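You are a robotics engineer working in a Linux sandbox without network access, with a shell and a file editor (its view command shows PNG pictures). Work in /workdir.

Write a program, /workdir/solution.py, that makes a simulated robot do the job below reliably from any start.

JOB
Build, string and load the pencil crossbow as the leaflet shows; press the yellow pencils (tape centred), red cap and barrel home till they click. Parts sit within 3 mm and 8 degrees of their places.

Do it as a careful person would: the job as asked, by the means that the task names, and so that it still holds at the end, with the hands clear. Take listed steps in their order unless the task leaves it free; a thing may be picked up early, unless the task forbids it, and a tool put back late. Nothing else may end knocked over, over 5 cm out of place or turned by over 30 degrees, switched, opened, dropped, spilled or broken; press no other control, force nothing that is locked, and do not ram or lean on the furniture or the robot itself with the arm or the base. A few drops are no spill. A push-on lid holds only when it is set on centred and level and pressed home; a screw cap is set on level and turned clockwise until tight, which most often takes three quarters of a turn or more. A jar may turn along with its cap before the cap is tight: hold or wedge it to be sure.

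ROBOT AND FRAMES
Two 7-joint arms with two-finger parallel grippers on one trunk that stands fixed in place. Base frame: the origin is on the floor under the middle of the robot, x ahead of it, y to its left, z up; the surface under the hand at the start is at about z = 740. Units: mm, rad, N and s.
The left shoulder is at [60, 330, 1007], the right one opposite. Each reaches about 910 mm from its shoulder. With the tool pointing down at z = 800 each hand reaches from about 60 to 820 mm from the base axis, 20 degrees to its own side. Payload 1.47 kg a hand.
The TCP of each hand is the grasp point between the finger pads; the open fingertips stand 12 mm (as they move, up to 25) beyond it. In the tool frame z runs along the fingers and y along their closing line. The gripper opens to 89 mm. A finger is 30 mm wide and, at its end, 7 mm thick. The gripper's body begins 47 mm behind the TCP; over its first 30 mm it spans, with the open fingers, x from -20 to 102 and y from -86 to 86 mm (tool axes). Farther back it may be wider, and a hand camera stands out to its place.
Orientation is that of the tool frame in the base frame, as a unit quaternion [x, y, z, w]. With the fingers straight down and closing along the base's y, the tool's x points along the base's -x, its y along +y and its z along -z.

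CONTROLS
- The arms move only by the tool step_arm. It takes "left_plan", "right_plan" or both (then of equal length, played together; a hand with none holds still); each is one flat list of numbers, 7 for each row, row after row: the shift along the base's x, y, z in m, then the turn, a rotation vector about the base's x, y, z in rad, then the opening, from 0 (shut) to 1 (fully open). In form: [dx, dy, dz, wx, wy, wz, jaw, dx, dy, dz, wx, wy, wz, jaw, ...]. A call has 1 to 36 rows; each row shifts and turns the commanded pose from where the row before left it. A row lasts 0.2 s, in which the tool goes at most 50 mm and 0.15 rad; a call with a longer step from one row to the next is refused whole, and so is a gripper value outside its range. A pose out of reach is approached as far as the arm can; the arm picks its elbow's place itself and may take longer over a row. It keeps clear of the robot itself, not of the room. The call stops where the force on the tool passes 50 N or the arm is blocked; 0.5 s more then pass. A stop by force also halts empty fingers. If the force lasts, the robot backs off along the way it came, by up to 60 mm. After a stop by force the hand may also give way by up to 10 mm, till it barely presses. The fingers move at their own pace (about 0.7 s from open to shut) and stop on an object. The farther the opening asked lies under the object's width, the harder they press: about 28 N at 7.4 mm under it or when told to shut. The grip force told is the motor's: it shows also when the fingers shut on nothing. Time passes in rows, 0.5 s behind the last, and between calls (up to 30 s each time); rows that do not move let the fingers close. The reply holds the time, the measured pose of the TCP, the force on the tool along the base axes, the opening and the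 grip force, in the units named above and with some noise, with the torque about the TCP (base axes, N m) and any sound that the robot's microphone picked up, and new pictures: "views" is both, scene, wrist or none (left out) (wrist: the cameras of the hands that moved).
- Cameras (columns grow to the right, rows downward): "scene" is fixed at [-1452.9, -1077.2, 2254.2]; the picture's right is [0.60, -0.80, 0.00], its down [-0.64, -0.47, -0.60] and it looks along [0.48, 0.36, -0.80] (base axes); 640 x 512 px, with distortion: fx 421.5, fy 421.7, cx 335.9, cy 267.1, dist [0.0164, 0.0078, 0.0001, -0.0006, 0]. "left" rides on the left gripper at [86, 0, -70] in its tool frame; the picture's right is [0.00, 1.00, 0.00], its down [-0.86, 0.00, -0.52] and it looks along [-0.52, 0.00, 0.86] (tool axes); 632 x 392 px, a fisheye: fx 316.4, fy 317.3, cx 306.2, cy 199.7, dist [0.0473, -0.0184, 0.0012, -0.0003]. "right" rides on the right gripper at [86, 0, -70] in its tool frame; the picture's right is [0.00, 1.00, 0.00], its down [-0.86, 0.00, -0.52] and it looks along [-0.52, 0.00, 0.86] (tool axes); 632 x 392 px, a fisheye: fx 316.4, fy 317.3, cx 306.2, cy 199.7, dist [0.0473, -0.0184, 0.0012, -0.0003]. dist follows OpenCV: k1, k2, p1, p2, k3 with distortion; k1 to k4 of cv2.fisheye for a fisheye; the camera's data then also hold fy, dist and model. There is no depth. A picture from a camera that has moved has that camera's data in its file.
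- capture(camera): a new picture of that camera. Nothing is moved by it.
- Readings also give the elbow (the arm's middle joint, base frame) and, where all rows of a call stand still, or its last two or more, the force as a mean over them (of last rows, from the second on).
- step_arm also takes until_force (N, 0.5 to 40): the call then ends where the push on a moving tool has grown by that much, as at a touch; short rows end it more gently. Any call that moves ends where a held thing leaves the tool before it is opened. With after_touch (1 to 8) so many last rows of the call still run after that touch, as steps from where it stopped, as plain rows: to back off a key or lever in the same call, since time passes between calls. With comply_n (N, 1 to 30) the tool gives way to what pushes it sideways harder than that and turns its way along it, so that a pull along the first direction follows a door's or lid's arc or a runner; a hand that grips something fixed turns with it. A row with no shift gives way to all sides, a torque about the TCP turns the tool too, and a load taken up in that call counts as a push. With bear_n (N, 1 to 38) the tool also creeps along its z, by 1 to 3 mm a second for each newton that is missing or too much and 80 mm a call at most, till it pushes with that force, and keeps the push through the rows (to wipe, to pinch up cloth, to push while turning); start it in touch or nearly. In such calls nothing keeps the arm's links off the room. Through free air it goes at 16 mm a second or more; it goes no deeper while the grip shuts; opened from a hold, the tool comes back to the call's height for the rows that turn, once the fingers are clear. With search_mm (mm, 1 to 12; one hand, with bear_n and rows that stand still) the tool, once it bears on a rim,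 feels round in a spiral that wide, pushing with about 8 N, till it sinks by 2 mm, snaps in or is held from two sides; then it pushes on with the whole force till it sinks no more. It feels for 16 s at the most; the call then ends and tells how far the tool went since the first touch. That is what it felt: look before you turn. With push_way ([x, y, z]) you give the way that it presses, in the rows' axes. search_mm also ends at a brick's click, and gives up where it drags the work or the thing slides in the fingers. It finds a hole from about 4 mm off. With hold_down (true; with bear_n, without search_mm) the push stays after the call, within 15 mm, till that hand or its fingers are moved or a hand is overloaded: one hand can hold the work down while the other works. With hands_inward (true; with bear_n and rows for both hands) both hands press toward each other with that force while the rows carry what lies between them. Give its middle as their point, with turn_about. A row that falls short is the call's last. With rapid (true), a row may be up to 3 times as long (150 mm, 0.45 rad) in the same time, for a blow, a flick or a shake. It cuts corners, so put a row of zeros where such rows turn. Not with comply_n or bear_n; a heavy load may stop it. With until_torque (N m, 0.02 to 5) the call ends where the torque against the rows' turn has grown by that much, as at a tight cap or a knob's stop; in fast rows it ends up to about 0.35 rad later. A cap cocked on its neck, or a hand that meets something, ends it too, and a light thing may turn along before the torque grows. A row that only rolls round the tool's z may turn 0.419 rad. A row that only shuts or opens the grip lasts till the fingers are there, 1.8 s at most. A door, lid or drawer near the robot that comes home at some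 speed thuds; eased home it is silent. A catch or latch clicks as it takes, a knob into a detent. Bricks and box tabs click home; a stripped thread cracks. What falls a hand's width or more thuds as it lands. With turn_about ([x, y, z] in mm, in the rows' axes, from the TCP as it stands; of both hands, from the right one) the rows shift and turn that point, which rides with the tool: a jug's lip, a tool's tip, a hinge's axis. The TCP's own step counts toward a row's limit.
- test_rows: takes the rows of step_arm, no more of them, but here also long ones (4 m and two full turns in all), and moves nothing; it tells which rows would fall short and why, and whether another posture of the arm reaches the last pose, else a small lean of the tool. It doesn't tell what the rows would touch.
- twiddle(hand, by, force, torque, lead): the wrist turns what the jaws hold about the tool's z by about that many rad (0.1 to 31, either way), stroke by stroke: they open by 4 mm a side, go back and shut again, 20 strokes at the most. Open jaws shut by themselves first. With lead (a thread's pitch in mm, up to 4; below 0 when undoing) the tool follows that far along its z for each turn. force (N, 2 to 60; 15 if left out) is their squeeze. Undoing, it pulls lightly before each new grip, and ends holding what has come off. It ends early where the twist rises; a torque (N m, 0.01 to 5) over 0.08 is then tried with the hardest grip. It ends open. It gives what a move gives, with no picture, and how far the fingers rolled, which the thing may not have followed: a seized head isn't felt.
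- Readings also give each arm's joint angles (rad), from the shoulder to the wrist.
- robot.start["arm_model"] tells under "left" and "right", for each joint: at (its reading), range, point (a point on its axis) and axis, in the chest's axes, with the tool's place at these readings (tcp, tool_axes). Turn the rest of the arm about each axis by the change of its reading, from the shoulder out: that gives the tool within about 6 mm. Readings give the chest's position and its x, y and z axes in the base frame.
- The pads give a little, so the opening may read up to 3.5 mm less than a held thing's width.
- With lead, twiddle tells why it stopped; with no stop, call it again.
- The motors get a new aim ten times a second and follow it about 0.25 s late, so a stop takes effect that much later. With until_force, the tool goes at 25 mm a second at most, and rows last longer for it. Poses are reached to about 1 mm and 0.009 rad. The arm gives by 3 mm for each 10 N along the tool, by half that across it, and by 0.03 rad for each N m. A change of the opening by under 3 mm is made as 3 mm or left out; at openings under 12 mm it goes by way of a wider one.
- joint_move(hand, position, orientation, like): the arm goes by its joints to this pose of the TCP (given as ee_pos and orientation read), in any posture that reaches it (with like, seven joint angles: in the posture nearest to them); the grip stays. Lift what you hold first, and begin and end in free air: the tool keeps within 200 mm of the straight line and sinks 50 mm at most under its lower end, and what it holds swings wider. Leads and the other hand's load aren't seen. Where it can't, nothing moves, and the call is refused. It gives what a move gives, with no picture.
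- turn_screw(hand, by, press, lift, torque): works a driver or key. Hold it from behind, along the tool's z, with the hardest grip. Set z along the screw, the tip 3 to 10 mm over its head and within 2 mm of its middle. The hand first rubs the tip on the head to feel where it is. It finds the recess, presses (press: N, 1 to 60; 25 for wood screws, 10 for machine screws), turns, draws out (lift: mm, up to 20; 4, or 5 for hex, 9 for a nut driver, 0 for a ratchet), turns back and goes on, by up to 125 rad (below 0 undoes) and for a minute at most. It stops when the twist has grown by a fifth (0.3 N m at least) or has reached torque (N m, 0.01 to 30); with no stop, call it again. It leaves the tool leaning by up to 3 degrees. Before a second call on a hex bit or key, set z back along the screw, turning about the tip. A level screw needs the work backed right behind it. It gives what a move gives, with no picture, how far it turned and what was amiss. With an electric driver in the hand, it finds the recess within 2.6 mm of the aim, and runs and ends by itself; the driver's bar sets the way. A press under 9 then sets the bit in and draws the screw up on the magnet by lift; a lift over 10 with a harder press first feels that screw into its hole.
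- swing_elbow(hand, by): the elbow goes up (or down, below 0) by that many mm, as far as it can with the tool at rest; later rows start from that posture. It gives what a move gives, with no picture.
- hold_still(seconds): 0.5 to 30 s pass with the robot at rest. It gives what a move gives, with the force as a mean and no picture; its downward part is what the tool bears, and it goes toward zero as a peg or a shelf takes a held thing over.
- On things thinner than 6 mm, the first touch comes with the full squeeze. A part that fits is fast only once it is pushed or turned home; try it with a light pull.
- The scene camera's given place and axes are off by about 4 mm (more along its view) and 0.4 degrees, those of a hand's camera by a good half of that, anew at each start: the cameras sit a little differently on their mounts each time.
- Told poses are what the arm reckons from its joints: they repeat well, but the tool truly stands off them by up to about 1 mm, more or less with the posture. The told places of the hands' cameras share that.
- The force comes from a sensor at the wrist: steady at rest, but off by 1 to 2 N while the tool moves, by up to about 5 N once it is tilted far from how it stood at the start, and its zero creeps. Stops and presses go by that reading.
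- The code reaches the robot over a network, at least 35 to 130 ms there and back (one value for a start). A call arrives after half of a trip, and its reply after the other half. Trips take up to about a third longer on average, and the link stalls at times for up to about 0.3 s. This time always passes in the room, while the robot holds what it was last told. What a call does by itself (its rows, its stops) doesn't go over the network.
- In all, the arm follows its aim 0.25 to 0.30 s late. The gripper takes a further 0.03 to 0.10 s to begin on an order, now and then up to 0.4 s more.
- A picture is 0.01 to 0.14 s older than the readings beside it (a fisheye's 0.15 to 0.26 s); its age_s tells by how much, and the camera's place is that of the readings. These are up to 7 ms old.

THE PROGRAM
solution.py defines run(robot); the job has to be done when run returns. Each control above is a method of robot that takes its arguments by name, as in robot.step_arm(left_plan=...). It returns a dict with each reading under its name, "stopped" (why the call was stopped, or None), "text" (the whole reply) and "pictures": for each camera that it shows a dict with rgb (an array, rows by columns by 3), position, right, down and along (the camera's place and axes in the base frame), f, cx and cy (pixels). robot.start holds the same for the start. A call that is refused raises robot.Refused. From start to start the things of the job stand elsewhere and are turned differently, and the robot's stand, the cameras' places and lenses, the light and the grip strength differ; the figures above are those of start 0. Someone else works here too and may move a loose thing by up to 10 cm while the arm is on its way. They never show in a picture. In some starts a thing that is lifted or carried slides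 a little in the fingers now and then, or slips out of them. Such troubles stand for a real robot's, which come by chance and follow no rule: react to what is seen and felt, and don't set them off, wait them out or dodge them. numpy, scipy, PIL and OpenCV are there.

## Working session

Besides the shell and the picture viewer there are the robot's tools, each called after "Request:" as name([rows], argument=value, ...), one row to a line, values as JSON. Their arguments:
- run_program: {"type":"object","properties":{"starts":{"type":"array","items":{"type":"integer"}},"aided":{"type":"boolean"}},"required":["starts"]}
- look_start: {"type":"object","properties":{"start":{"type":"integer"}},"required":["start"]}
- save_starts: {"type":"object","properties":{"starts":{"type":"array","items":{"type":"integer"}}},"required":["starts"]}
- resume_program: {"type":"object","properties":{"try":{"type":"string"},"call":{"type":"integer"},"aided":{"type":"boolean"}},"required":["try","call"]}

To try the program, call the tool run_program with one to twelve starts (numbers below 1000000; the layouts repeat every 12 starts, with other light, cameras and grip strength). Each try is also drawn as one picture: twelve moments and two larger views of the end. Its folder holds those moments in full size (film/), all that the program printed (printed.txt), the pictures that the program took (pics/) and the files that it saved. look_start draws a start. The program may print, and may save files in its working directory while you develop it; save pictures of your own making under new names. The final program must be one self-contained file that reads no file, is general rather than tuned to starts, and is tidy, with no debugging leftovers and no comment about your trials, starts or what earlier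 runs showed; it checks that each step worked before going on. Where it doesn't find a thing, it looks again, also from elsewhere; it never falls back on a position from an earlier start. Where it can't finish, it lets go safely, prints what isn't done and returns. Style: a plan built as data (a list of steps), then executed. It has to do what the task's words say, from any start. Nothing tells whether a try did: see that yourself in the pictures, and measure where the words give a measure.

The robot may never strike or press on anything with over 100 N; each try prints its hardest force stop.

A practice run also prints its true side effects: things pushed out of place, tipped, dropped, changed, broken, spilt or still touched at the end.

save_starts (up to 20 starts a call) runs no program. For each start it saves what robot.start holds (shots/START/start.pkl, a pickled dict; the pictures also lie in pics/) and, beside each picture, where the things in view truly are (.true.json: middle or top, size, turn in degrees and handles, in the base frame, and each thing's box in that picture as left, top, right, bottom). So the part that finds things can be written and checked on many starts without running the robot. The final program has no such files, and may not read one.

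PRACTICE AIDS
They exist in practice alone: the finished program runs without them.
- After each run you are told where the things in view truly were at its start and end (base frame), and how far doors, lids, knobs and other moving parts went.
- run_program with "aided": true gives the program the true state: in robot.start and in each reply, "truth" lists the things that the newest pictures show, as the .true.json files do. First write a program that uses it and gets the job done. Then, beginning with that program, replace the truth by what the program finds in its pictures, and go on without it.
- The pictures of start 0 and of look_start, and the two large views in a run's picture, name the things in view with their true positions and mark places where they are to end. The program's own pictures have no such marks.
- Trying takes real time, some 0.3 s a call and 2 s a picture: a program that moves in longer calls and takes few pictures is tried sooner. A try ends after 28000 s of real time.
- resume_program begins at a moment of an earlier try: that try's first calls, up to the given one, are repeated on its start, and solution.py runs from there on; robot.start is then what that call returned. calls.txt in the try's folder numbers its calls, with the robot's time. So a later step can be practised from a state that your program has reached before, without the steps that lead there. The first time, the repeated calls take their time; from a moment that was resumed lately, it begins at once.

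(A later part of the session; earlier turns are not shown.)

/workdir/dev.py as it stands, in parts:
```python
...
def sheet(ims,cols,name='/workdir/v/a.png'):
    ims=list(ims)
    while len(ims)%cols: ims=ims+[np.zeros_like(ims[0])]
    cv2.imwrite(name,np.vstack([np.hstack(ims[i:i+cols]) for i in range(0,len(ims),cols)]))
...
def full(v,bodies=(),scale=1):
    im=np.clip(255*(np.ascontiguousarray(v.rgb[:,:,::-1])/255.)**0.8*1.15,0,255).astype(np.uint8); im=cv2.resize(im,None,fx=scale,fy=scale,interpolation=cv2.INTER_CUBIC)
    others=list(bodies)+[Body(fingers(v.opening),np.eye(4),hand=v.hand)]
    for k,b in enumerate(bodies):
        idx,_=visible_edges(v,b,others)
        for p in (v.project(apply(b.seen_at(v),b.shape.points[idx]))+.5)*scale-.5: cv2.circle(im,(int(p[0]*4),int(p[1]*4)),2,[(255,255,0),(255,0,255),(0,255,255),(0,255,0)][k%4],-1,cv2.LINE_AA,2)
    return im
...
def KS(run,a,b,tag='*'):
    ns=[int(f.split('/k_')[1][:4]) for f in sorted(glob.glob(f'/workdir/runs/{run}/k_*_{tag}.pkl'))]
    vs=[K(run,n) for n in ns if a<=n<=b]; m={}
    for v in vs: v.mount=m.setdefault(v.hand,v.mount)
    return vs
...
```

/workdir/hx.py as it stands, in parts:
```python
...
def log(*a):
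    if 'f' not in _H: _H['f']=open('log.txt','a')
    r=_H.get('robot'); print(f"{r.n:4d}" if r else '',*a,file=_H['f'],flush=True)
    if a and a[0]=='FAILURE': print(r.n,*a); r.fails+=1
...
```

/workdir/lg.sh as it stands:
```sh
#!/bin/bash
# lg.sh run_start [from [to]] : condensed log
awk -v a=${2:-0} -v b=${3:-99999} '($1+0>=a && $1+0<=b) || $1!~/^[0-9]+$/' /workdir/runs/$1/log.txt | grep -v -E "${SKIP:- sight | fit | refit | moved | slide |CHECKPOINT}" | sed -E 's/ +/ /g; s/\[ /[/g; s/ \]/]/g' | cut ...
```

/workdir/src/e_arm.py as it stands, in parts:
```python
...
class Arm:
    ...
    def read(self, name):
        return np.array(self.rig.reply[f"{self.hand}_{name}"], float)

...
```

```bash
cd /workdir && cat src/b_models.py; grep -h "lowered" -B1 -A3 runs/02[357]_*/log.txt runs/031*/log.txt > /dev/null; python - <<'E'
import glob,re
for d in sorted(glob.glob('/workdir/runs/02[57]_*')+glob.glob('/workdir/runs/031*')):
    L=open(d+'/log.txt').read().split('\n'); step=''; out=[]
    for l in L:
        if 'STEP' in l: step=l
        if 'lay cap' in step:
            if 'in hand' in l: ih=re.sub(' +',' ',l.split('in hand')[1])
            if 'lowered' in l and 'ih' in dir() and ih: print(d[-12:],re.sub(' +',' ',l)[:62],'|',re.sub(r'\[ ?([-.\d]+) +([-.\d]+) +([-.\d]+) +([-.\d]+) +([-.\d]+) +([-.\d]+) *\]',r'[\1 \3 \5]',ih)[:110]); ih=None
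E
```

```text
# ---------------------------------------------------------------- the parts, the jig and the hand

TABLE = 740.0
BOARD = 9.0
JIG_TOP = 26.0
RACK_RESTS = [(x, y, 7.5, 23.3) for x in (-80, -40, 0, 40) for y in (-40, 60)] + [
    (80, 45, 7.5, 23.7), (80, 95, 7.5, 23.7), (80, -94.4, 9.3, 23.1), (80, -20, 5, 26.5)]
TRAY_RESTS = [(-43, -121.5, 6.5, 19.4), (-43, 121.5, 6.5, 19.4)]


def prism(outline, y0, y1):
    """An outline of (x, z) pairs, drawn out along y."""
    return np.array([[x, y, z] for x, z in outline for y in (y0, y1)], float)


def swapped(pieces, order):
    return [p[:, order] for p in pieces]


def sleeve(length, outer, inner, bottom=None):
    """A square tube along x with a chamfered mouth; with a bottom, its -x end is shut."""
    def wall(out, hole, half):
        rear = [(-length, hole + 1.1), (1.1 - length, hole)] if bottom is None else [(-length, hole)]
        return prism([(-length, out), (length, out), (length, hole + 1.1), (length - 1.1, hole)] + rear, -half, half)

    pieces = mirrored([wall(outer[1], inner[1], outer[0])], 2)
    pieces += mirrored(swapped([wall(outer[0], inner[0], outer[1])], [0, 2, 1]), 1)
    return pieces + ([] if bottom is None else [box(-length, bottom, -inner[0], inner[0], -inner[1], inner[1])])


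def jig_shape():
    """Its origin is on the table under the saddle, and x points the way the crossbow shoots."""
    rim = prism([(14.5, 48), (18.5, 48), (18.5, 52.5), (15.65, 52.5), (14.5, 51.35)], -18.5, 18.5)
    clip = prism([(8.65, 53), (11.9, 53), (11.9, 59.8), (10.35, 59.8), (8.65, 57)], 30.3, 38.1)
    pieces = [box(-165, 75, -87.5, 87.5, 0, 26.1), box(-18.5, 18.5, -18.5, 18.5, 26.1, 48),
              box(24.8, 56.1, -8.9, 8.9, 26.1, 67.7), box(-91.4, -81.6, -12.4, 12.4, 26.1, 60)]
    sides = [box(-11.9, 11.9, 30.3, 38.1, 26.1, 53), box(-91.4, -81.6, 8.8, 12.4, 60, 65.7)]
    return Shape(pieces + mirrored([rim], 0) + mirrored(swapped([rim], [1, 0, 2]) + sides + mirrored([clip], 0), 1))


def board_shape(rests):
    """A board with rests on it, each given as x, y, half width and height."""
    return Shape([box(-110, 110, -150, 150, 0, BOARD)] +
                 [box(x - half, x + half, y - 3.2, y + 3.2, BOARD, top) for x, y, half, top in rests])


def saddle_shape():
    return Shape([box(-14, 14, -14, 14, 0, 5)] + mirrored(mirrored([box(9, 14, 9, 14, 5, 19.5)], 0), 1), 1.2)


def cap_shape():
    side = [box(-17.1, 17.1, 14.85, 17.1, 0, 5.9), box(8.5, 20.55, 4.6, 7.4, 9.2, 16.2),
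            box(43.4, 55.2, 4.6, 7.4, 9.2, 16.2), box(5.8, 8.5, 2.5, 7.4, 9.2, 16.2)]
    side += mirrored([box(14.55, 17.1, 9.1, 14.85, 0, 5.9)], 0)
    return Shape([box(-17.1, 17.1, -17.1, 17.1, 5.9, 9.2), box(17.1, 55.2, -7.4, 7.4, 5.9, 9.2)] + mirrored(side, 1), 1.2)


def peg_shape():
    upper = prism([(-44.2, 20.75), (-7.5, 18.8), (20, 18.4), (27.7, 16.9), (27.7, 14.3), (21.6, 12.25),
                   (-7.5, 12.25), (-44.2, 18.5)], -4.65, 4.65)
    lower = upper * [1, 1, -1] + [0, 0, 24.5]
    return Shape(sleeve(12.8, (10.85, 6.1), (8.45, 3.8), -9.9) + [upper, lower, box(-5.4, 4.8, -5.75, 5.75, 6.1, 20.4)], 1.2)


def tip_shape():
    upright = shift(-5.45) @ turn(EY, -90)
    pin = [apply(upright, rod([(6.7, 2.8), (21.15, 2.8)])), apply(upright, rod([(17.7, 3.6), (19.9, 3.6)]))]
    return Shape(sleeve(11.5, (11.5, 6.7), (8.45, 3.8), -9.15) + pin, 1.2)


SHAPES = {
    "jig": jig_shape(),
    "rack": board_shape(RACK_RESTS),
    "tray": board_shape(TRAY_RESTS),
    "label": Shape([box(13, 99, -144, -130, BOARD - 1, BOARD)]),
    "leaflet": Shape([prism([(0, 0), (147, 264), (294, 0)], -211.3, 211.3)]),
    "saddle": saddle_shape(),
    "cap": cap_shape(),
    "band": Shape(sleeve(7.1, (10.9, 6.1), (8.4, 3.8)), 1.0),
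    "peg": peg_shape(),
    "tip": tip_shape(),
    "yellow": Shape([rod([(-87.5, 4), (87.5, 4)], 6), rod([(-14, 4.02), (14, 4.02)], 6)]),
    "green": Shape([rod([(-87.5, 4), (87.5, 4)], 6)]),
    "barrel": Shape([rod([(-40, 3.95), (40, 3.95)], 16)]),
    "dart": Shape([rod([(-79.7, 1.45), (0, 1.45)]), rod([(0, 5.95), (11.9, 5.95), (14.3, 4.9), (16.7, 3.1)], 16)], 1.2),
}
SYMMETRIES = {kind: [np.eye(4)] for kind in SHAPES}
SYMMETRIES["saddle"] = [turn(EZ, a) for a in (0, 90, 180, 270)]
SYMMETRIES["band"] = [np.eye(4)] + [turn(axis, 180) for axis in (EX, EY, EZ)]
SYMMETRIES["yellow"] = SYMMETRIES["green"] = SYMMETRIES["barrel"] = [np.eye(4), turn(EZ, 180)]


def fingertip(opening):
    """How far the fingertips stand beyond the TCP."""
    return np.interp(opening, [0, 13, 22, 31, 45, 67, 89], [24.6, 25.3, 25.1, 25.0, 23.4, 19.5, 12.2])


@functools.lru_cache(None)
def fingers_at(opening):
    gap, end = opening / 2, fingertip(opening)
    plate = [(s * x, z) for s in (-1, 1) for x, z in ((16, end - 45), (16, end - 2.3), (13.7, end))]
    pad = [(s * x, z) for s in (-1, 1) for x, z in ((14.6, end - 39), (14.6, end - 3.4), (12.3, end - 1.1))]
    return Shape(mirrored([prism(plate, gap + 1.9, gap + 6.75), prism(pad, gap, gap + 1.9)], 1))


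def fingers(opening):
    return fingers_at(round(2 * max(opening, 0)) / 2)


@functools.lru_cache(None)
def knuckles(opening):
    """The fingers' parts behind their plates."""
    gap, end = opening / 2, fingertip(opening)
    return Shape(mirrored([box(-10.5, 10.5, gap + 6.75, gap + 11.5, end - 45, end - 9), box(-17, 17, 0, gap + 28, -47, end - 45)], 1), 3)


@functools.lru_cache(None)
def palm(opening):
    """The gripper's body with its camera and the wrist, a little larger than they are."""
    wide = 65 + 0.27 * opening
    return Shape([box(-24, 24, -wide, wide, -77, -45), box(-44, 44, -wide, wide, -150, -75), box(24, 108, -24, 24, -107, -45),
                  apply(turn(EY, 90), rod([(150, 57), (290, 57)], 8))], 8)


def hand_shapes(opening):
    return [fingers(opening), knuckles(round(opening)), palm(30 * np.ceil(opening / 30))]
025_start120  353 lowered [ 0.07 -0.87 1.01 0.18 -0.04 -0.1 ] touch |  [-0.02 -0.23 0.29] 0.72 slid [0.86 -1.1 0.19] 0.75 ERR [ 0.14 -0.34 0.47] true yaw -94.0 tilt 1
025_start121  385 lowered [0.26 0.56 1.13 0.15 0.02 0.23] touch |  [-0.03 -0.02 0.02] 0.73 slid [0.73 -0.81 -0.33] 0.75 ERR [ 0.22 -1.09 0.49] true yaw -91.0 tilt 0
025_start122  362 lowered [-0.68 -0.48 1.06 0.06 0.01 0.04] touch |  [-0.31 -0.08 -0.07] 0.67 slid [-0.51 -0.32 0.03] 0.67 ERR [-0.04 0.79 0.46] true yaw -93.0 tilt 0
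025_start123  361 lowered [-0.3 0.3 1.46 0.36 0.24 0.27] touch |  [0.09 -0.15 -0.19] 0.65 slid [-0.58 -0.93 -0.35] 0.67 ERR [-0.29 -0.49 0.72] true yaw -76.0 tilt 0
025_start124  358 lowered [-0.95 0.78 1.42 0.33 -0.12 -0.15] touch |  [0.25 -0.17 0.19] 0.73 slid [0.63 -0.53 0.26] 0.75 ERR [-0.42 -0.85 0.43] true yaw -95.0 tilt 0
025_start125  374 lowered [ 0.07 0.24 1.15 -0.01 0.08 -0.03] touch |  [-0.05 -0.07 -0.08] 0.6 slid [-0.42 -0.47 -0.18] 0.63 ERR [ 0.77 -1.08 0.37] true yaw -89.0 tilt 0
025_start126  360 lowered [ 0.41 -0.07 1.97 -0.01 -0.15 -0.04] touch |  [0.37 -0.13 0.02] 0.55 slid [-0.36 -0.56 -1.29] 0.62 ERR [-0.07 -0.99 0.65] true yaw -91.0 tilt 0
025_start127  358 lowered [-0.47 -0.32 1.68 -0.31 0.04 -0.01] touch |  [-1.23 -0.22 0.01] 0.47 slid [-0.89 -1.08 3.77] 0.73 ERR [0. 0.07 2.86] true yaw -86.0 tilt 3
025_start128  403 lowered [-0.37 -0.11 1.48 -0.14 -0.1 -0.1 ] touch |  [0.08 -0.11 0.07] 0.73 slid [0.95 -0.99 -0.27] 0.75 ERR [-0.65 0.24 0.27] true yaw -97.0 tilt 0
025_start129  354 lowered [ 0.1 -0.27 1.62 0.03 0.18 0.28] touch |  [0.03 -0.01 -0.14] 0.72 slid [0.7 -0.71 -0.65] 0.74 ERR [ 0.08 -0.08 0.25] true yaw -83.0 tilt 1
025_start130  396 lowered [-0.66 -0.15 1.26 -0.23 0.06 0.1 ] touch |  [0.26 -0.15 0.27] 0.78 slid [0.66 -0.5 0.4] 0.79 ERR [ 0.39 -0.6 0.53] true yaw -88.0 tilt 0
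025_start131  356 lowered [ 0.04 0.76 1.4 -0.02 -0.1 -0.11] touch |  [0.33 -0.07 -0.06] 0.72 slid [1.14 -1.28 -0.7] 0.73 ERR [ 0.4 -0.8 0.32] true yaw -90.0 tilt 0
027_start132  400 lowered [-0.31 -0.12 -0.02 0.1 0.03 0.01] touch |  [0.77 -0.07 -0.04] 0.72 slid [1.55 -0.87 -0.46] 0.74 ERR [ 0.38 -0.74 0.26] true yaw -94.0 tilt 0
027_start133  359 lowered [-0.26 -0.21 0.91 -0. 0.01 0.04] touch |  [0.3 0.07 -0.16] 0.74 slid [0.11 0.28 -0.19] 0.74 ERR [ 0.16 -0.67 -0.63] true yaw -91.0 tilt 0
027_start134  443 lowered [-0.07 0.07 1.55 -0.08 -0.12 0.12] touch |  [0.82 -0.15 -0.19] 0.62 slid [0.99 -0.01 -0.7] 0.63 ERR [0.31 0.99 0.52] true yaw -94.0 tilt 1
027_start135  363 lowered [-0.17 0.92 1.34 0.17 0.01 -0.18] touch |  [0.3 -0.02 -0.12] 0.74 slid [0.53 -0.28 -0.43] 0.74 ERR [ 0.68 -0.1 0.63] true yaw -76.0 tilt 0
027_start136  365 lowered [-0.43 0.31 1.87 -0.15 -0.03 -0.05] touch |  [-0.1 -0.22 0.31] 0.7 slid [-0.14 -0.29 0.92] 0.73 ERR [-0.17 -0.28 0.81] true yaw -95.0 tilt 1
027_start137  362 lowered [ 0.08 0.47 0.67 0.33 -0.01 -0.26] touch |  [0.36 0.09 0.] 0.58 slid [-2.47 -2.4 0.99] 0.46 ERR [-0.61 0.9 -0.61] true yaw -88.0 tilt 0
027_start138  367 lowered [0.21 0.34 1.9 0.24 0.04 0.17] touch |  [-0.19 -0.08 -0.04] 0.56 slid [-1.22 -1.16 0.29] 0.59 ERR [ 0.68 -0.28 0.51] true yaw -91.0 tilt 1
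027_start139  355 lowered [ 0.24 0.53 1.1 0.15 -0.47 -0.02] touch |  [-0.35 -0.04 -0.14] 0.77 slid [0.74 -1.12 -0.77] 0.79 ERR [-0.86 -0.36 -0.13] true yaw -85.0 tilt 0
027_start140  356 lowered [-0.59 0.49 1.32 0.41 -0.03 -0.05] touch |  [0.53 -0.17 0.19] 0.77 slid [0.83 -0.51 0.21] 0.78 ERR [-0.61 -0.19 -0.03] true yaw -97.0 tilt 0
027_start141  350 lowered [-0.18 0.93 1.22 0.07 -0. -0.28] touch |  [0.23 -0.1 -0.07] 0.63 slid [-2.55 -5.98 0.66] 0.35 ERR [-0.16 0.42 -0.21] true yaw -82.0 tilt 0
027_start142  358 lowered [-0.28 0.31 1.9 0. 0.23 0.03] touch |  [0.22 -0.12 0.03] 0.78 slid [1.48 -1.11 -0.37] 0.81 ERR [ 0.4 -0.06 0.92] true yaw -88.0 tilt 1
027_start143  348 lowered [-0.42 -0.05 1.72 0.05 0.07 0.31] touch |  [0.97 -0.39 0.13] 0.66 slid [1.59 -1.6 -0.25] 0.7 ERR [-0.67 0.65 0.58] true yaw -90.0 tilt 0
031_start144  388 lowered [ 0.13 -0.1 1.43 0.08 -0.34 -0.17] touch |  [0.42 -0.13 0.07] 0.69 slid [1.39 -1.15 -0.35] 0.73 ERR [-0.53 -0.77 -0.55] true yaw -94.0 tilt 0
031_start145  399 lowered [-0.07 -0.06 3.63 -0.33 -0.25 -0.43] touch |  [1.03 0. -0.08] 0.74 slid [0.79 0.23 -0.61] 0.75 ERR [-0.22 -0.74 -1.05] true yaw -91.0 tilt 1
031_start145  460 lowered [ 0.2 0.2 0.79 0.09 -0.05 -0.01] touch |  [1.17 -0.02 -0.12] 0.77 slid [1.75 -0.56 -0.69] 0.8 ERR [ 0.28 -0.77 -0.04] true yaw -91.0 tilt 0
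031_start146  409 lowered [ 0.07 0.44 1.22 0.08 -0.05 0.27] touch |  [-0. -0.08 0.03] 0.59 slid [0.77 0.6 0.28] 0.59 ERR [-0.12 0.21 -0.14] true yaw -93.0 tilt 0
031_start147  386 lowered [-0.17 0.17 1.63 0.41 0.06 0.35] touch |  [-0.15 -0.12 -0.12] 0.64 slid [-0.1 -0.11 -0.37] 0.66 ERR [-0.66 0.53 0.65] true yaw -75.0 tilt 0
031_start148  383 lowered [-0.29 -0.06 1.65 0.01 -0.49 0.08] touch |  [0.08 -0.04 -0.01] 0.69 slid [1.23 -1.26 -0.58] 0.72 ERR [0.88 0.16 0.2 ] true yaw -94.0 tilt 1
031_start149  413 lowered [-0.04 0.7 1.31 -0.1 -0.03 0.11] touch |  [-0.65 -0.07 -0.1] 0.66 slid [0.66 1.15 -0.49] 0.63 ERR [-0.5 0.32 0.06] true yaw -89.0 tilt 1
031_start150  385 lowered [ 0.43 -0.01 5.31 0.07 0.26 0.03] touch |  [0.6 0. 0.02] 0.6 slid [-0.07 -0.39 -1.32] 0.65 ERR [-0.27 -0.83 0.72] true yaw -91.0 tilt 0
031_start150  444 lowered [-0.2 0.52 0.67 0.08 -0.12 -0.03] None |  [0.18 -0.05 0.12] 0.78 slid [0.27 -0.15 0.18] 0.78 ERR [ 0.18 -0.7 -0.52] true yaw -91.0 tilt 0
031_start150  577 lowered [ 0.17 0.25 7.02 0.15 -0.34 -0.13] touch |  [1.76 -0.02 0.14] 0.63 slid [-0.12 -2.04 1.03] 0.66 ERR [ 0.22 -1.94 2.6 ] true yaw -91.0 tilt 1
031_start150  666 lowered [-0.11 -0.15 0.79 0.17 0.15 -0.16] touch |  [-1.9 -0.14 0.07] 0.49 slid [0.24 -2.02 1.93] 0.76 ERR [0.33 1.7 2.03] true yaw -91.0 tilt 2
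031_start151  382 lowered [-0.45 -0.48 0.93 0.04 -0.19 -0.36] touch |  [0.41 -0.18 0.23] 0.74 slid [0.64 -0.42 0.34] 0.75 ERR [-0.5 -1.02 -0.3 ] true yaw -85.0 tilt 1
031_start152  374 lowered [ 0.28 -0.71 1.12 -0.16 -0.08 -0.13] touch |  [0.02 -0.04 -0.07] 0.71 slid [2.08 -2.04 -1.26] 0.74 ERR [ 0.08 -0.13 0.14] true yaw -97.0 tilt 0
031_start152  502 lowered [-0.41 0.06 1.26 -0.04 0.18 -0.07] touch |  [0.55 -0.01 -0.14] 0.73 slid [0.86 -0.3 -0.43] 0.75 ERR [-0.04 0.05 0.64] true yaw -96.0 tilt 0
031_start152  630 lowered [-0.38 0.23 1.08 -0.23 -0.1 0.17] touch |  [0.35 -0.06 0.01] 0.76 slid [1.77 -1.44 -0.71] 0.78 ERR [-0.39 0.02 0.27] true yaw -97.0 tilt 0
031_start152  788 lowered [-0.31 0.47 1.1 -0.03 -0.1 0.01] touch |  [0.18 -0.08 0.07] 0.75 slid [0.92 -0.83 -0.23] 0.76 ERR [ 0.4 -0.08 -0.19] true yaw -96.0 tilt 1
031_start153  423 lowered [-0.32 0.74 1.55 -0.06 -0.02 -0.08] touch |  [-0.13 0. -0.1] 0.75 slid [0.19 -0.31 -0.35] 0.77 ERR [-0.68 -0.15 0.06] true yaw -82.0 tilt 1
031_start154  417 lowered [ 0.17 -0.1 1.26 -0.13 0.18 -0.17] touch |  [0.51 -0.19 0.3] 0.8 slid [1.4 -0.92 0.13] 0.82 ERR [-0.1 -0.3 0.36] true yaw -88.0 tilt 1
031_start155  372 lowered [-0.07 -0.21 4.37 0.1 -0.18 0.26] touch |  [-0.09 -0.12 0.1] 0.65 slid [0.41 -1.03 0.34] 0.66 ERR [-0.38 -0.14 1.41] true yaw -90.0 tilt 0
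031_start155  433 lowered [-0.46 0.47 1.12 -0.28 -0.02 -0.08] touch |  [0.32 -0.03 -0.11] 0.7 slid [0.6 -0.3 -0.46] 0.71 ERR [ 0.13 -1.02 0.07] true yaw -90.0 tilt 0
```

```bash
cd /workdir && S="refit|moved| slide | sight | fit |last look|picked"; SKIP="$S" W=170 ./lg.sh 031_start147 770 860; echo; SKIP=" sight | fit " W=170 ./lg.sh 031_start151 520 660 | head -90
```

```text
 784 in hand [-0.54 -0.05 -0. -0. 0.01 -0.01] 0.55 slid [-2.11 -0.04 -1.3 -0. 2.42 -0.] 0.65 ERR [0.17 0.6 0.3] true yaw -76.0 tilt 19
 791 lowered [-0.58 0.33 0.7 0.26 -0.52 0.21] touch
 800 verify barrel [-0.96 0.12 1.28 0. 1.3 0.54] [0.48, 0.46] [1.43, 1.48] ERR [1.16 0.56 0.86] true yaw -76.0 tilt 54
 800 FAILURE the barrel is not in its place lay>verify
 800 STEP lay barrel 1 1043.8
 807 studied barrel [553.4 39.29 816.3] tilt 7.2 yaw 103.5 0.78 ERR [0.4 0.29 0.3] true yaw -76.0 tilt 54
 807 choose barrel 1440 1692 25 1 left cost 0.29 w 8 open 19 drop 0.0 tip [25. 0. -5.] lean 7>0 yaw 103>104 seatcost 0.0
 824 in hand [-0.34 -0.06 0.02 -0. 0. -0.01] 0.48 slid [-2.66 -0.04 -1.07 -0. 0.98 -0.02] 0.55 ERR [-0.65 0.74 0.13] true yaw -75.0 tilt 54
 831 lowered [-0.11 0.4 -0.43 0.07 -0.1 0.11] None
 840 verify barrel [-0.54 0.54 -0.05 0. -0.19 0.3] [0.66, 0.65] [1.91, 1.89] ERR [-0.55 0.33 0.53] true yaw -76.0 tilt 54
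 840 CHECKPOINT 14 cpu 178 rss 292 02:13
 840 STEP press barrel 0 1085.5
 850 # 1102.1 {'heard': 'snap'}
 850 pressed 23 [0.37 0.76 0.19 0.1 0.01 0.] [0.1 0.3 2.6] 1
 858 verify barrel [-0.31 0.01 0.21 0. -0.01 0.18] [0.67, 0.68] [1.97, 1.97] ERR [-0.26 -0.04 0.79] true yaw -76.0 tilt 54
 858 CHECKPOINT 15 cpu 178 rss 292 02:13
 858 STEP first_tip right tip 0 1108.8

 523 refit tray 0.66 415
 523 moved tray [-0.05 -0.59 0. -0. 0. 0.07]
 523 studied band [429.08 -75.85 755.42] tilt 180.0 yaw -1.5 0.71 ERR [0.08 0.15 0.42] true yaw -92.0 tilt 0
 523 choose band 3956 1616 80 16 right cost 1.05 w 21.8 open 32.8 drop 0.0 tip [-3. 0. -4.] lean 0>0 yaw 178>-175 seatcost 0.0
 527 last look [-0.76 -0. -0. 0.01 0.07 -0.] 0.52 0.71
 534 picked [-0.02 0.25 -0.27 -0.45 0.46 -0.15] opening 20.8 width 21.8 force [0.5 -0.1 -0.2]
 539 hold 3.9 [-150. -50. 29.68] [381.09 290.29 793.46 -0.2 -0.17 0. -45.]
 545 held [-0.48 -0.14 -0.21 -0.5 -0.3 0.02] [-2.2 -3.7 20.9]
 546 refit jig 0.6 418
 546 moved jig [0.11 -0.42 0. -0. 0. -0.]
 546 in hand [1.77 -0.04 -0.01 -0.01 0. 0.01] 0.55 slid [2.74 -0.07 -1.23 -0. 0.92 0.01] 0.6 ERR [-1.58 0.46 -1.2] true yaw -85.0 tilt 1
 546 guides 0.01 [0.02 0.01] [0.47, 0.45]
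 551 touch [-0.06 -0.08 -0.56 -0.22 0.01 0.24] True
 559 slide [-43.68 -0.1 -0.35 0.24 0.11 0.24] F [0. 0. 0.] M [0.03 -0.06 -0.01]
 560 slide [-42.47 -0. -0.05 0.24 0.11 0.24] F [-0.11 -0.09 -0.1] M [0.04 -0.08 -0.01]
 561 slide [-41.74 0.34 -0.45 0.24 0.11 0.24] F [-0.21 -0.08 -0.2] M [0.04 -0.09 -0.01]
 562 slide [-40.61 0.65 -0.35 0.24 0.11 0.24] F [-0.1 0.01 -0.] M [0.02 -0.08 -0.]
 563 slide [-40.18 0.91 -0.15 0.24 0.11 0.24] F [-0.1 0.01 -0.] M [0.02 -0.07 -0.]
 564 slide [-38.9 0.61 -0.65 0.24 0.11 0.24] F [-0.02 -0.2 -0.] M [0.06 -0.07 -0.01]
 565 slide [-38.45 0.56 -0.36 0.24 0.22 0.12] F [-2.47 -0.7 -0.5] M [0.04 -0.02 -0.04]
 566 slide [-37.76 0.51 0.06 0.01 0. 0.01] F [-3.2 -1.14 -1.] M [0.01 -0.01 -0.04]
 567 slide [-35.69 0.25 -0.02 -0. -0.23 0.12] F [0.17 -0.32 -0.1] M [0.05 -0.05 -0.01]
 568 slide [-33.99 0.21 -0.32 -0. -0.23 0.12] F [0.19 -0.12 -0.3] M [0.02 -0.06 -0.01]
 569 slide [-31.4 0.04 -0.52 0.11 -0.23 0.12] F [0.12 0.29 0.] M [0.03 -0.04 -0.]
 570 slide [-29.1 -0.05 -0.52 0.11 -0.23 0.12] F [0.36 0.77 -0.4] M [0.02 -0.07 -0.01]
 571 slide [-25.96 0.3 -0.62 0.11 -0.23 0.12] F [-0.71 1.16 0.5] M [0.04 -0.07 -0.01]
 572 slide [-22.06 0.18 -0.42 0.11 -0.23 0.12] F [0.02 0.2 -0.2] M [0.03 -0.05 -0.01]
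 573 slide [-20.65 1.11 0.06 0.01 0. 0.01] F [-3.09 -0.95 -1.1] M [-0.01 -0.02 -0.03]
 574 slide [-18.2 1.54 -0.06 0.13 0.22 -0.11] F [-4.29 0.25 -1.1] M [0.02 0.04 -0.04]
 575 slide [-15.37 3.44 -0.07 0.25 0.33 -0.34] F [-5.6 1.46 -0.8] M [0.07 0.04 -0.08]
 576 slide [-10.46 4.9 -0.35 0.35 0.1 -0.11] F [-2.75 4.44 0.5] M [0.13 -0.02 0.]
 577 refit jig 0.4 374
 591 refit jig 0.41 1113
 591 FAILURE the jig is not where it was thread_on>verify>examine
 591 STEP thread_on left band 1 733.5
 626 refit jig 0.74 2551
 626 moved jig [3.07 -4.87 0. -0. 0. -2.13]
 626 refit rack 0.78 3408
 626 moved rack [0.36 -0.42 0. 0. 0. 0.]
 626 refit tray 0.7 1102
 626 moved tray [0.63 0.58 0. 0. 0. -0.05]
 636 refit jig 0.71 1509
 636 moved jig [-0.2 -0.71 0. -0. 0. 0.03]
 636 studied band [511.93 140.04 796.66] tilt 0.0 yaw -176.0 0.7 ERR [-0.07 0.04 0.66] true yaw -86.0 tilt 0
 642 refit jig 0.73 956
 642 moved jig [-0.09 0.36 -0. -0. 0. 0.]
 642 verify left band [-16.69 -0.4 0.11 -0.1 0.08 1.32] [0.17, 0.71] [0.58, 1.48] ERR [0.33 0.27 0.72] true yaw -86.0 tilt 0
 642 choose band 3956 897 3 3 right cost 0.40 w 21.8 open 32.8 drop 0.0 tip [-3. 0. -7.] lean 0>0 yaw -177>-177 seatcost 0.0
 646 last look [0.53 -0.55 -0. -0.03 -0. 0.04] 0.64 0.0
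 653 picked [0.32 0.25 0.01 -0.01 0.11 -0.27] opening 22.0 width 21.8 force [0.3 0.2 -0.1]
 653 hold 3.8 [-150. -50. 29.73] [381.27 289.29 793.52 -0.21 -0.16 0. -45.]
 660 held [0.36 0.15 -0.28 -0.6 -0.54 0.19] [-1.3 -4.2 27.6]
```

```bash
cd /workdir && S="refit|moved| slide | sight | fit "; SKIP="$S" W=200 ./lg.sh 031_start151 850 1320
```

```text
 854 studied tip [562.43 80.47 752.24] tilt 90.3 yaw -174.7 0.77 ERR [0.43 -0.53 0.24] true yaw 5.0 tilt 90
 854 choose tip 12520 3129 594 12 right cost 4.12 w 23 open 30.0 drop 0.0 tip [8.84 0. -5.3] lean 1>1 yaw -126>-126 seatcost 0.0
 854 choose tip 12520 4125 60 14 right cost 2.89 w 23 open 30.0 drop 0.0 tip [0. 7. -0.] lean 5>5 yaw -85>-85 seatcost 0.0
 863 last look [0.28 0.02 0.13 0.06 0.02 0.] 0.75 0.77
 870 # 1192.7 {'stopped': 'stopped in row 1 (right hand): the force on the tool passed its limit at 50 N (the readings are from after the stop); the commanded pose is now the measured one'}
 870 FAILURE a hand ran into something straighten>take_anyhow>pick>set_jaw>play>take
 870 STEP straighten right tip 1 1192.7
 926 # 1301.2 {'heard': 'thud'}
 988 studied tip [522.51 -138.3 760.86] tilt 89.9 yaw -156.1 0.75 ERR [-0.49 0.7 0.86] true yaw -146.0 tilt 90
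 999 studied tip [613.95 -183.05 749.64] tilt 123.1 yaw -170.9 0.79 ERR [-1.05 -0.05 0.64] true yaw -81.0 tilt 123
 999 choose tip 12520 4659 1 1 left cost 2.40 w 23 open 34.0 drop 0.0 tip [0. 7. -0.] lean 0>0 yaw 114>114 seatcost 0.0
 999 choose tip 12520 2187 1 1 right cost 2.28 w 23 open 34.0 drop 0.0 tip [5.55 0. 4.26] lean 4>4 yaw -171>-171 seatcost 0.0
1005 last look [-0.12 0.11 0.19 -0.04 -0. 0.01] 0.86 0.79
1009 picked [4.23 -0.21 -5.26 0.09 0.39 0.07] opening 19.2 width 23 force [2.8 1.2 6.9]
1021 stood None
1029 lowered [-4.97 -0.04 -4.03 0. 0. 0.] touch
1043 studied tip [447.48 -106.76 760.54] tilt 90.0 yaw -81.0 0.68 ERR [-0.52 0.24 0.54] true yaw 42.0 tilt 90
1096 studied tip [515.61 -182.86 760.91] tilt 90.0 yaw 149.6 0.7 ERR [-0.39 0.14 0.91] true yaw 178.0 tilt 90
1096 choose tip 12520 4667 1 1 left cost 1.66 w 23 open 34.0 drop 0.0 tip [-7. 0. -0.] lean 0>0 yaw 132>132 seatcost 0.0
1096 choose tip 12520 4429 33 1 right cost 2.70 w 23 open 34.0 drop 0.0 tip [0. 7. -0.] lean 1>1 yaw -120>-120 seatcost 0.0
1105 last look [-0. -0.38 -0. -0. 0. -0.01] 0.76 0.68
1112 picked [0.32 -0.58 0.04 0.41 -0.41 0.02] opening 22.8 width 23 force [1.2 0.2 -0.6]
1124 stood None
1132 lowered [2.41 0.63 0.07 0. 0. 0.] touch
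1148 studied tip [376.75 -39.1 760.6] tilt 90.0 yaw 50.8 0.65 ERR [-0.25 -0.1 0.6] true yaw 42.0 tilt 90
1168 studied tip [465.22 -124.39 760.47] tilt 89.9 yaw 67.0 0.71 ERR [-0.78 0.61 0.47] true yaw -130.0 tilt 90
1168 choose tip 12520 4746 1 1 left cost 1.63 w 23 open 34.0 drop 0.0 tip [-7. 0. -0.] lean 0>0 yaw 132>132 seatcost 0.0
1168 choose tip 12520 4934 1 1 left cost 2.02 w 23 open 34.0 drop 0.0 tip [0. -7. 0.] lean 0>0 yaw 157>157 seatcost 0.0
1177 last look [-0. 0.14 -0.13 -0.01 0.04 0.03] 0.71 0.65
1184 picked [-0.3 0.39 0.29 -0. -0.05 -0.09] opening 22.8 width 23 force [1.1 0.3 -0.3]
1196 stood None
1204 lowered [0.04 -0.5 -0.53 0. 0. 0.] touch
1220 studied tip [373.83 -34.21 764.75] tilt 70.8 yaw 130.9 0.65 ERR [-0.17 -0.21 -0.25] true yaw 43.0 tilt 71
1231 studied tip [446.84 -129.44 763.12] tilt 0.0 yaw 171.9 0.79 ERR [-0.16 0.56 0.12] true yaw 82.0 tilt 0
1231 choose tip 12520 4560 1 1 left cost 1.77 w 23 open 34.0 drop 0.0 tip [-6.47 0. -2.68] lean 3>3 yaw 133>133 seatcost 0.0
1231 choose tip 12688 4460 1 1 left cost 0.01 w 6.2 open 17.2 drop 0.0 tip [-5.45 -0. 13.99] lean 0>0 yaw 129>129 seatcost 0.0
1240 last look [0.15 0.39 -0. 0.05 0.01 -0.02] 0.86 0.79
1245 picked [-0.21 0.15 -0.18 0.05 0.1 -0.02] opening 5.6 width 6.2 force [1.2 0.5 -0.6]
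1257 stood (array([12.86, 5.14, 15.2]), 0, -38, np.float64(0.73), 'ERR [0.57 -0.23 1.21] true yaw -128.0 tilt 0')
1265 lowered [-0.4 -0.07 -0.15 -0.07 0.14 -0.15] touch
1267 FAILURE the tips did not come to stand with their string straight straighten
1267 STEP straighten right tip 2 1906.7
1281 studied tip [431.99 -88.64 763.11] tilt 0.0 yaw -62.4 0.73 ERR [-0.01 -0.64 0.11] true yaw -152.0 tilt 0
1292 studied tip [366.63 -12.51 763.36] tilt 0.0 yaw 169.1 0.78 ERR [-0.37 0.49 0.36] true yaw 79.0 tilt 0
1292 CHECKPOINT 13 cpu 454 rss 297 02:42
1292 STEP lay barrel 0 1939.1
1304 studied barrel [500.14 386.14 764.85] tilt 0.3 yaw 173.6 0.89 ERR [0.14 -0.86 -0.15] true yaw -6.0 tilt 14
1304 choose barrel 1440 840 143 70 left cost 1.79 w 8 open 19 drop 6.0 tip [0. 0. -3.5] lean 0>0 yaw 174>93 seatcost 0.0
1308 last look [-0.45 0.32 0. -0. 0.02 0.01] 0.83 0.89
1315 picked [0.6 -0. -0.51 0.12 -0.14 -0.25] opening 8.4 width 8 force [1.2 0.5 -0.7]
```

```bash
cd /workdir && export OMP_NUM_THREADS=1; sed -n '860,875p' runs/031_start151/calls.txt | cut -c1-250; SKIP="zzz" W=200 ./lg.sh 031_start151 1009 1022;  SKIP="zzz" W=200 ./lg.sh 031_start151 1112 1125; cat > q.py <<'E'
from dev import *
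r='031_start151'
vs=KS(r,854,863)[-2:]+KS(r,1015,1021)+KS(r,1118,1124)+KS(r,1190,1196)
print([v.file[-18:] for v in vs])
sheet([full(v) for v in vs],2)
E
python q.py
```

```text
860 1180.2 s test_rows
861 1181.7 s step_arm
862 1183.2 s step_arm
863 1183.3 s capture
864 1185.4 s step_arm
865 1187.5 s step_arm
866 1188.5 s step_arm
867 1189.6 s step_arm
868 1190.6 s step_arm
869 1191.7 s step_arm
870 1192.7 s step_arm
871 1194.7 s step_arm
872 1198.1 s joint_move
873 1198.2 s test_rows
874 1199.5 s step_arm
875 1202.6 s joint_move
1009 picked [4.23 -0.21 -5.26 0.09 0.39 0.07] opening 19.2 width 23 force [2.8 1.2 6.9]
1021 sight tip 0.49 [380.18 -134.1 780.]
1021 fit tip [361.87 -132.08 761.73] tilt 127 [0.4 0.37 1.12] True
1021 stood None
1112 picked [0.32 -0.58 0.04 0.41 -0.41 0.02] opening 22.8 width 23 force [1.2 0.2 -0.6]
1124 sight tip 0.57 [444.02 -49.8 780.]
1124 fit tip [446.24 -60.81 793.93] tilt 109 [0.32 0.19 0.55] False
1124 stood None
['1/k_0854_study.pkl', '_0863_lastlook.pkl', '51/k_1018_comb.pkl', '51/k_1021_comb.pkl', '51/k_1121_comb.pkl', '51/k_1124_comb.pkl', '51/k_1193_comb.pkl', '51/k_1196_comb.pkl']
```

View /workdir/v/a.png

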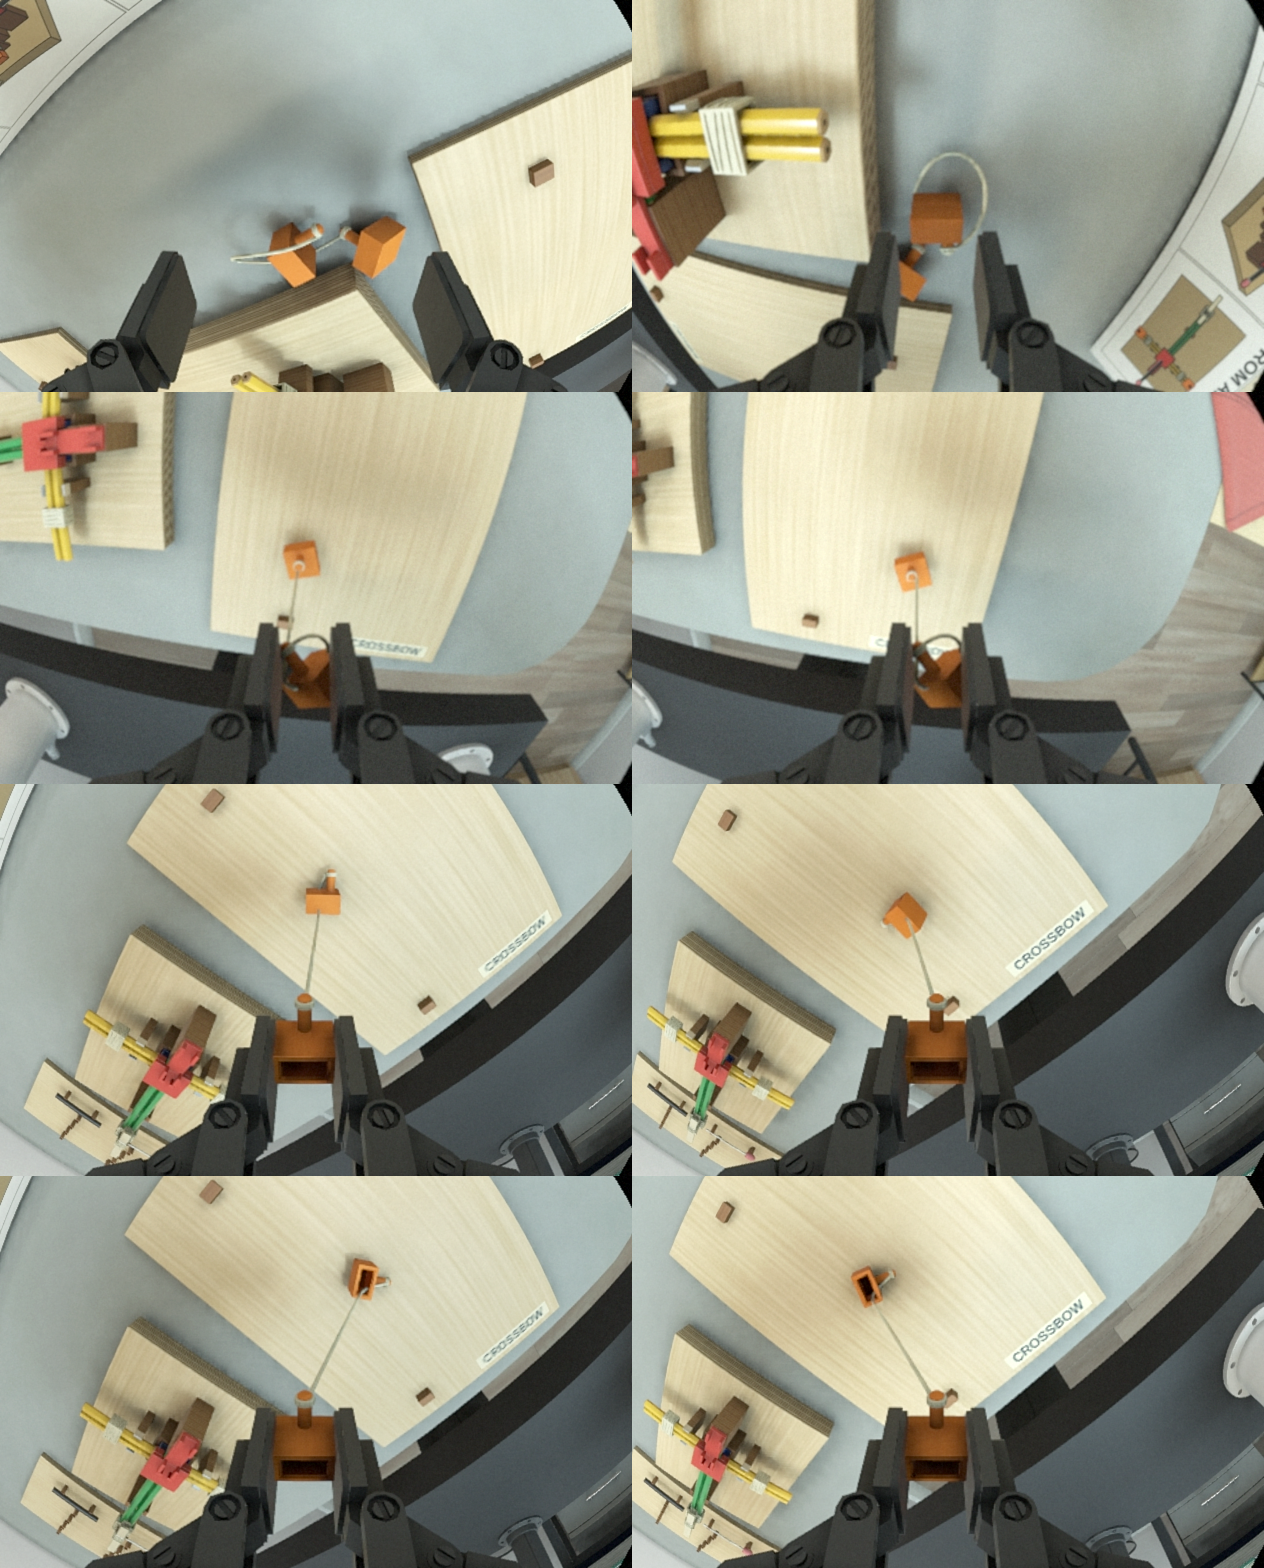

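```bash
cd /workdir && for s in 146 154 155; do echo "== $s"; grep "STEP" runs/031_start$s/log.txt | awk '{printf "%s:%s %s %s; ", $1,$3,$4,($5 ~ /^[0-9]$/ ? "" : $5)}'; echo; done; S="refit|moved| slide | sight | fit |last look|picked"; SKIP="$S" W=180 ./lg.sh 031_start146 975 1310
```

```text
== 146
0:lay saddle ; 123:lay first yellow; 175:press first yellow; 195:lay second yellow; 269:press second yellow; 288:lay first green; 328:lay second green; 376:lay cap ; 430:press cap ; 449:thread_on right band; 535:thread_on left band; 618:thread_on peg ; 737:straighten right tip; 809:lay barrel ; 855:press barrel ; 874:first_tip right tip; 966:confirm right band; 972:second_tip left tip; 1309:confirm left band; 1315:check_string left tip; 1321:load dart ; 1407:confirm right tip; 1413:confirm peg ; 
== 154
0:lay saddle ; 101:lay saddle ; 159:lay first yellow; 212:press first yellow; 233:lay second yellow; 275:press second yellow; 290:lay first green; 332:lay second green; 380:lay cap ; 438:press cap ; 457:thread_on right band; 541:thread_on left band; 623:thread_on peg ; 749:straighten right tip; 836:lay barrel ; 882:press barrel ; 901:first_tip right tip; 1001:confirm right band; 1007:second_tip left tip; 1295:confirm left band; 1301:check_string left tip; 1307:load dart ; 1388:confirm right tip; 1398:confirm peg ; 
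== 155
0:lay saddle ; 121:lay first yellow; 168:press first yellow; 188:lay second yellow; 230:press second yellow; 249:lay first green; 288:lay second green; 335:lay cap ; 372:lay cap ; 454:press cap ; 474:thread_on right band; 560:thread_on left band; 575:thread_on left band; 675:thread_on peg ; 760:straighten right tip; 845:lay barrel ; 892:press barrel ; 911:first_tip right tip; 1006:confirm right band; 1012:second_tip left tip; 1606:confirm left band; 1612:check_string left tip; 1618:load dart ; 1704:confirm right tip; 1710:confirm peg ; 
 987 studied tip [418.1 63.36 780.11] tilt 0.0 yaw 31.8 0.73 ERR [0.1 0.36 0.11] true yaw -58.0 tilt 0
 987 choose tip 168 336 1 1 right cost 1.16 w 6.2 open 17.2 drop 0.0 tip [-5.45 -0. 13.99] lean 0>0 yaw -115>111 seatcost 0.0
1014 lowered [0.82 -0.65 0.3 -0.03 -0.36 0.06] touch
1039 studied tip [401.6 98.36 778.1] tilt 90.1 yaw 110.9 0.84 ERR [-0.4 0.36 1.1] true yaw 119.0 tilt 90
1039 choose tip 4188 1336 1 1 right cost 0.28 w 23 open 34 drop 0.0 tip [0. 0. -7.] lean 0>0 yaw -3>-3 seatcost 0.0
1055 hold 2.9 [-120. 68. 29.89] [547.78 115.86 793.66 -0.16 0.21 0. 180.]
1062 held [-0.46 -0.44 0.64 -0.36 1.35 0.26] [0.3 -2.8 20.6]
1081 stood (array([10.8 , -2.22, 14.43]), 1, 11, np.float64(0.81), 'ERR [-0.37 -0.22 0.44] true yaw -79.0 tilt 0')
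1089 lowered [-0.18 0.15 1.11 0.11 0.12 0.23] touch
1101 studied tip [460.83 -255.21 762.98] tilt 0.0 yaw 10.8 0.82 ERR [-0.17 -0.21 -0.02] true yaw -79.0 tilt 0
1112 studied tip [357.49 -259.5 762.94] tilt 0.0 yaw -2.1 0.72 ERR [-0.51 0.5 -0.06] true yaw -92.0 tilt 0
1112 choose tip 4188 1106 13 2 right cost 1.23 w 23 open 34 drop 0.0 tip [0. 0. -4.] lean 0>0 yaw -169>177 seatcost 0.0
1132 hold 2.9 [-120. 68. 29.76] [547.78 115.86 793.54 -0.16 0.21 0. -135.]
1138 held [-0.32 -0.8 0.08 -1.34 1.03 0.03] [0.9 -3.3 20.3]
1139 in hand [-0.38 0.13 -0.01 0. 0.01 0.01] 0.72 slid [-0.47 0.13 -0.11 0. -0.06 0.01] 0.73 ERR [-0.42 0.26 -0.93] true yaw -93.0 tilt 0
1139 guides -0.1 [0.1 0.01] [0.74, 0.79]
1144 touch [0.01 -0.29 0.38 0.01 -0.22 -0.18] True
1185 verify right tip [0.09 0.05 0.13 -0.07 -0.11 0.07] [0.76, 0.76] [2.0, 2.01] ERR [-0.16 0.39 -0.05] true yaw -93.0 tilt 0
1200 studied tip [408.04 75.86 780.24] tilt 0.0 yaw -12.0 0.73 ERR [0.04 -0.14 0.24] true yaw -102.0 tilt 0
1200 choose tip 168 336 1 1 right cost 0.77 w 6.2 open 17.2 drop 0.0 tip [-5.45 -0. 13.99] lean 0>0 yaw -103>167 seatcost 0.0
1223 lowered [0.68 0.03 0.34 -0.08 -0.35 0.16] touch
1239 studied tip [412.29 129.36 780.04] tilt 0.0 yaw -100.1 0.73 ERR [0.29 -0.64 0.04] true yaw 170.0 tilt 0
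1239 choose tip 4188 993 13 2 right cost 1.36 w 23 open 34 drop 0.0 tip [0. 0. -4.] lean 0>0 yaw -100>177 seatcost 0.0
1255 hold 3.3 [-150. -50. 29.73] [422.36 152.01 793.5 -0.21 -0.16 0. -45.]
1262 held [0.11 0.36 -0.32 -0.62 -0.99 0.2] [-0.9 -1.8 21.8]
1263 in hand [-0.05 -0.18 -0.05 0.01 -0.11 0.01] 0.79 slid [0.69 -0.17 -0.71 0.01 -0.57 0.01] 0.81 ERR [-0.53 -0.13 -0.31] true yaw 88.0 tilt 1
1263 guides -0.08 [0.03 0.01] [0.54, 0.42]
1268 touch [0.34 0.11 0.1 -0.11 0.35 -0.07] True
1309 verify left tip [-0.04 0.05 0.17 -0.1 2.32 0.06] [0.81, 0.81] [2.12, 2.12] ERR [-0.07 0.08 -0.] true yaw 87.0 tilt 3
1309 CHECKPOINT 18 cpu 287 rss 293 02:41
1309 STEP confirm left band 0 1857.2
```

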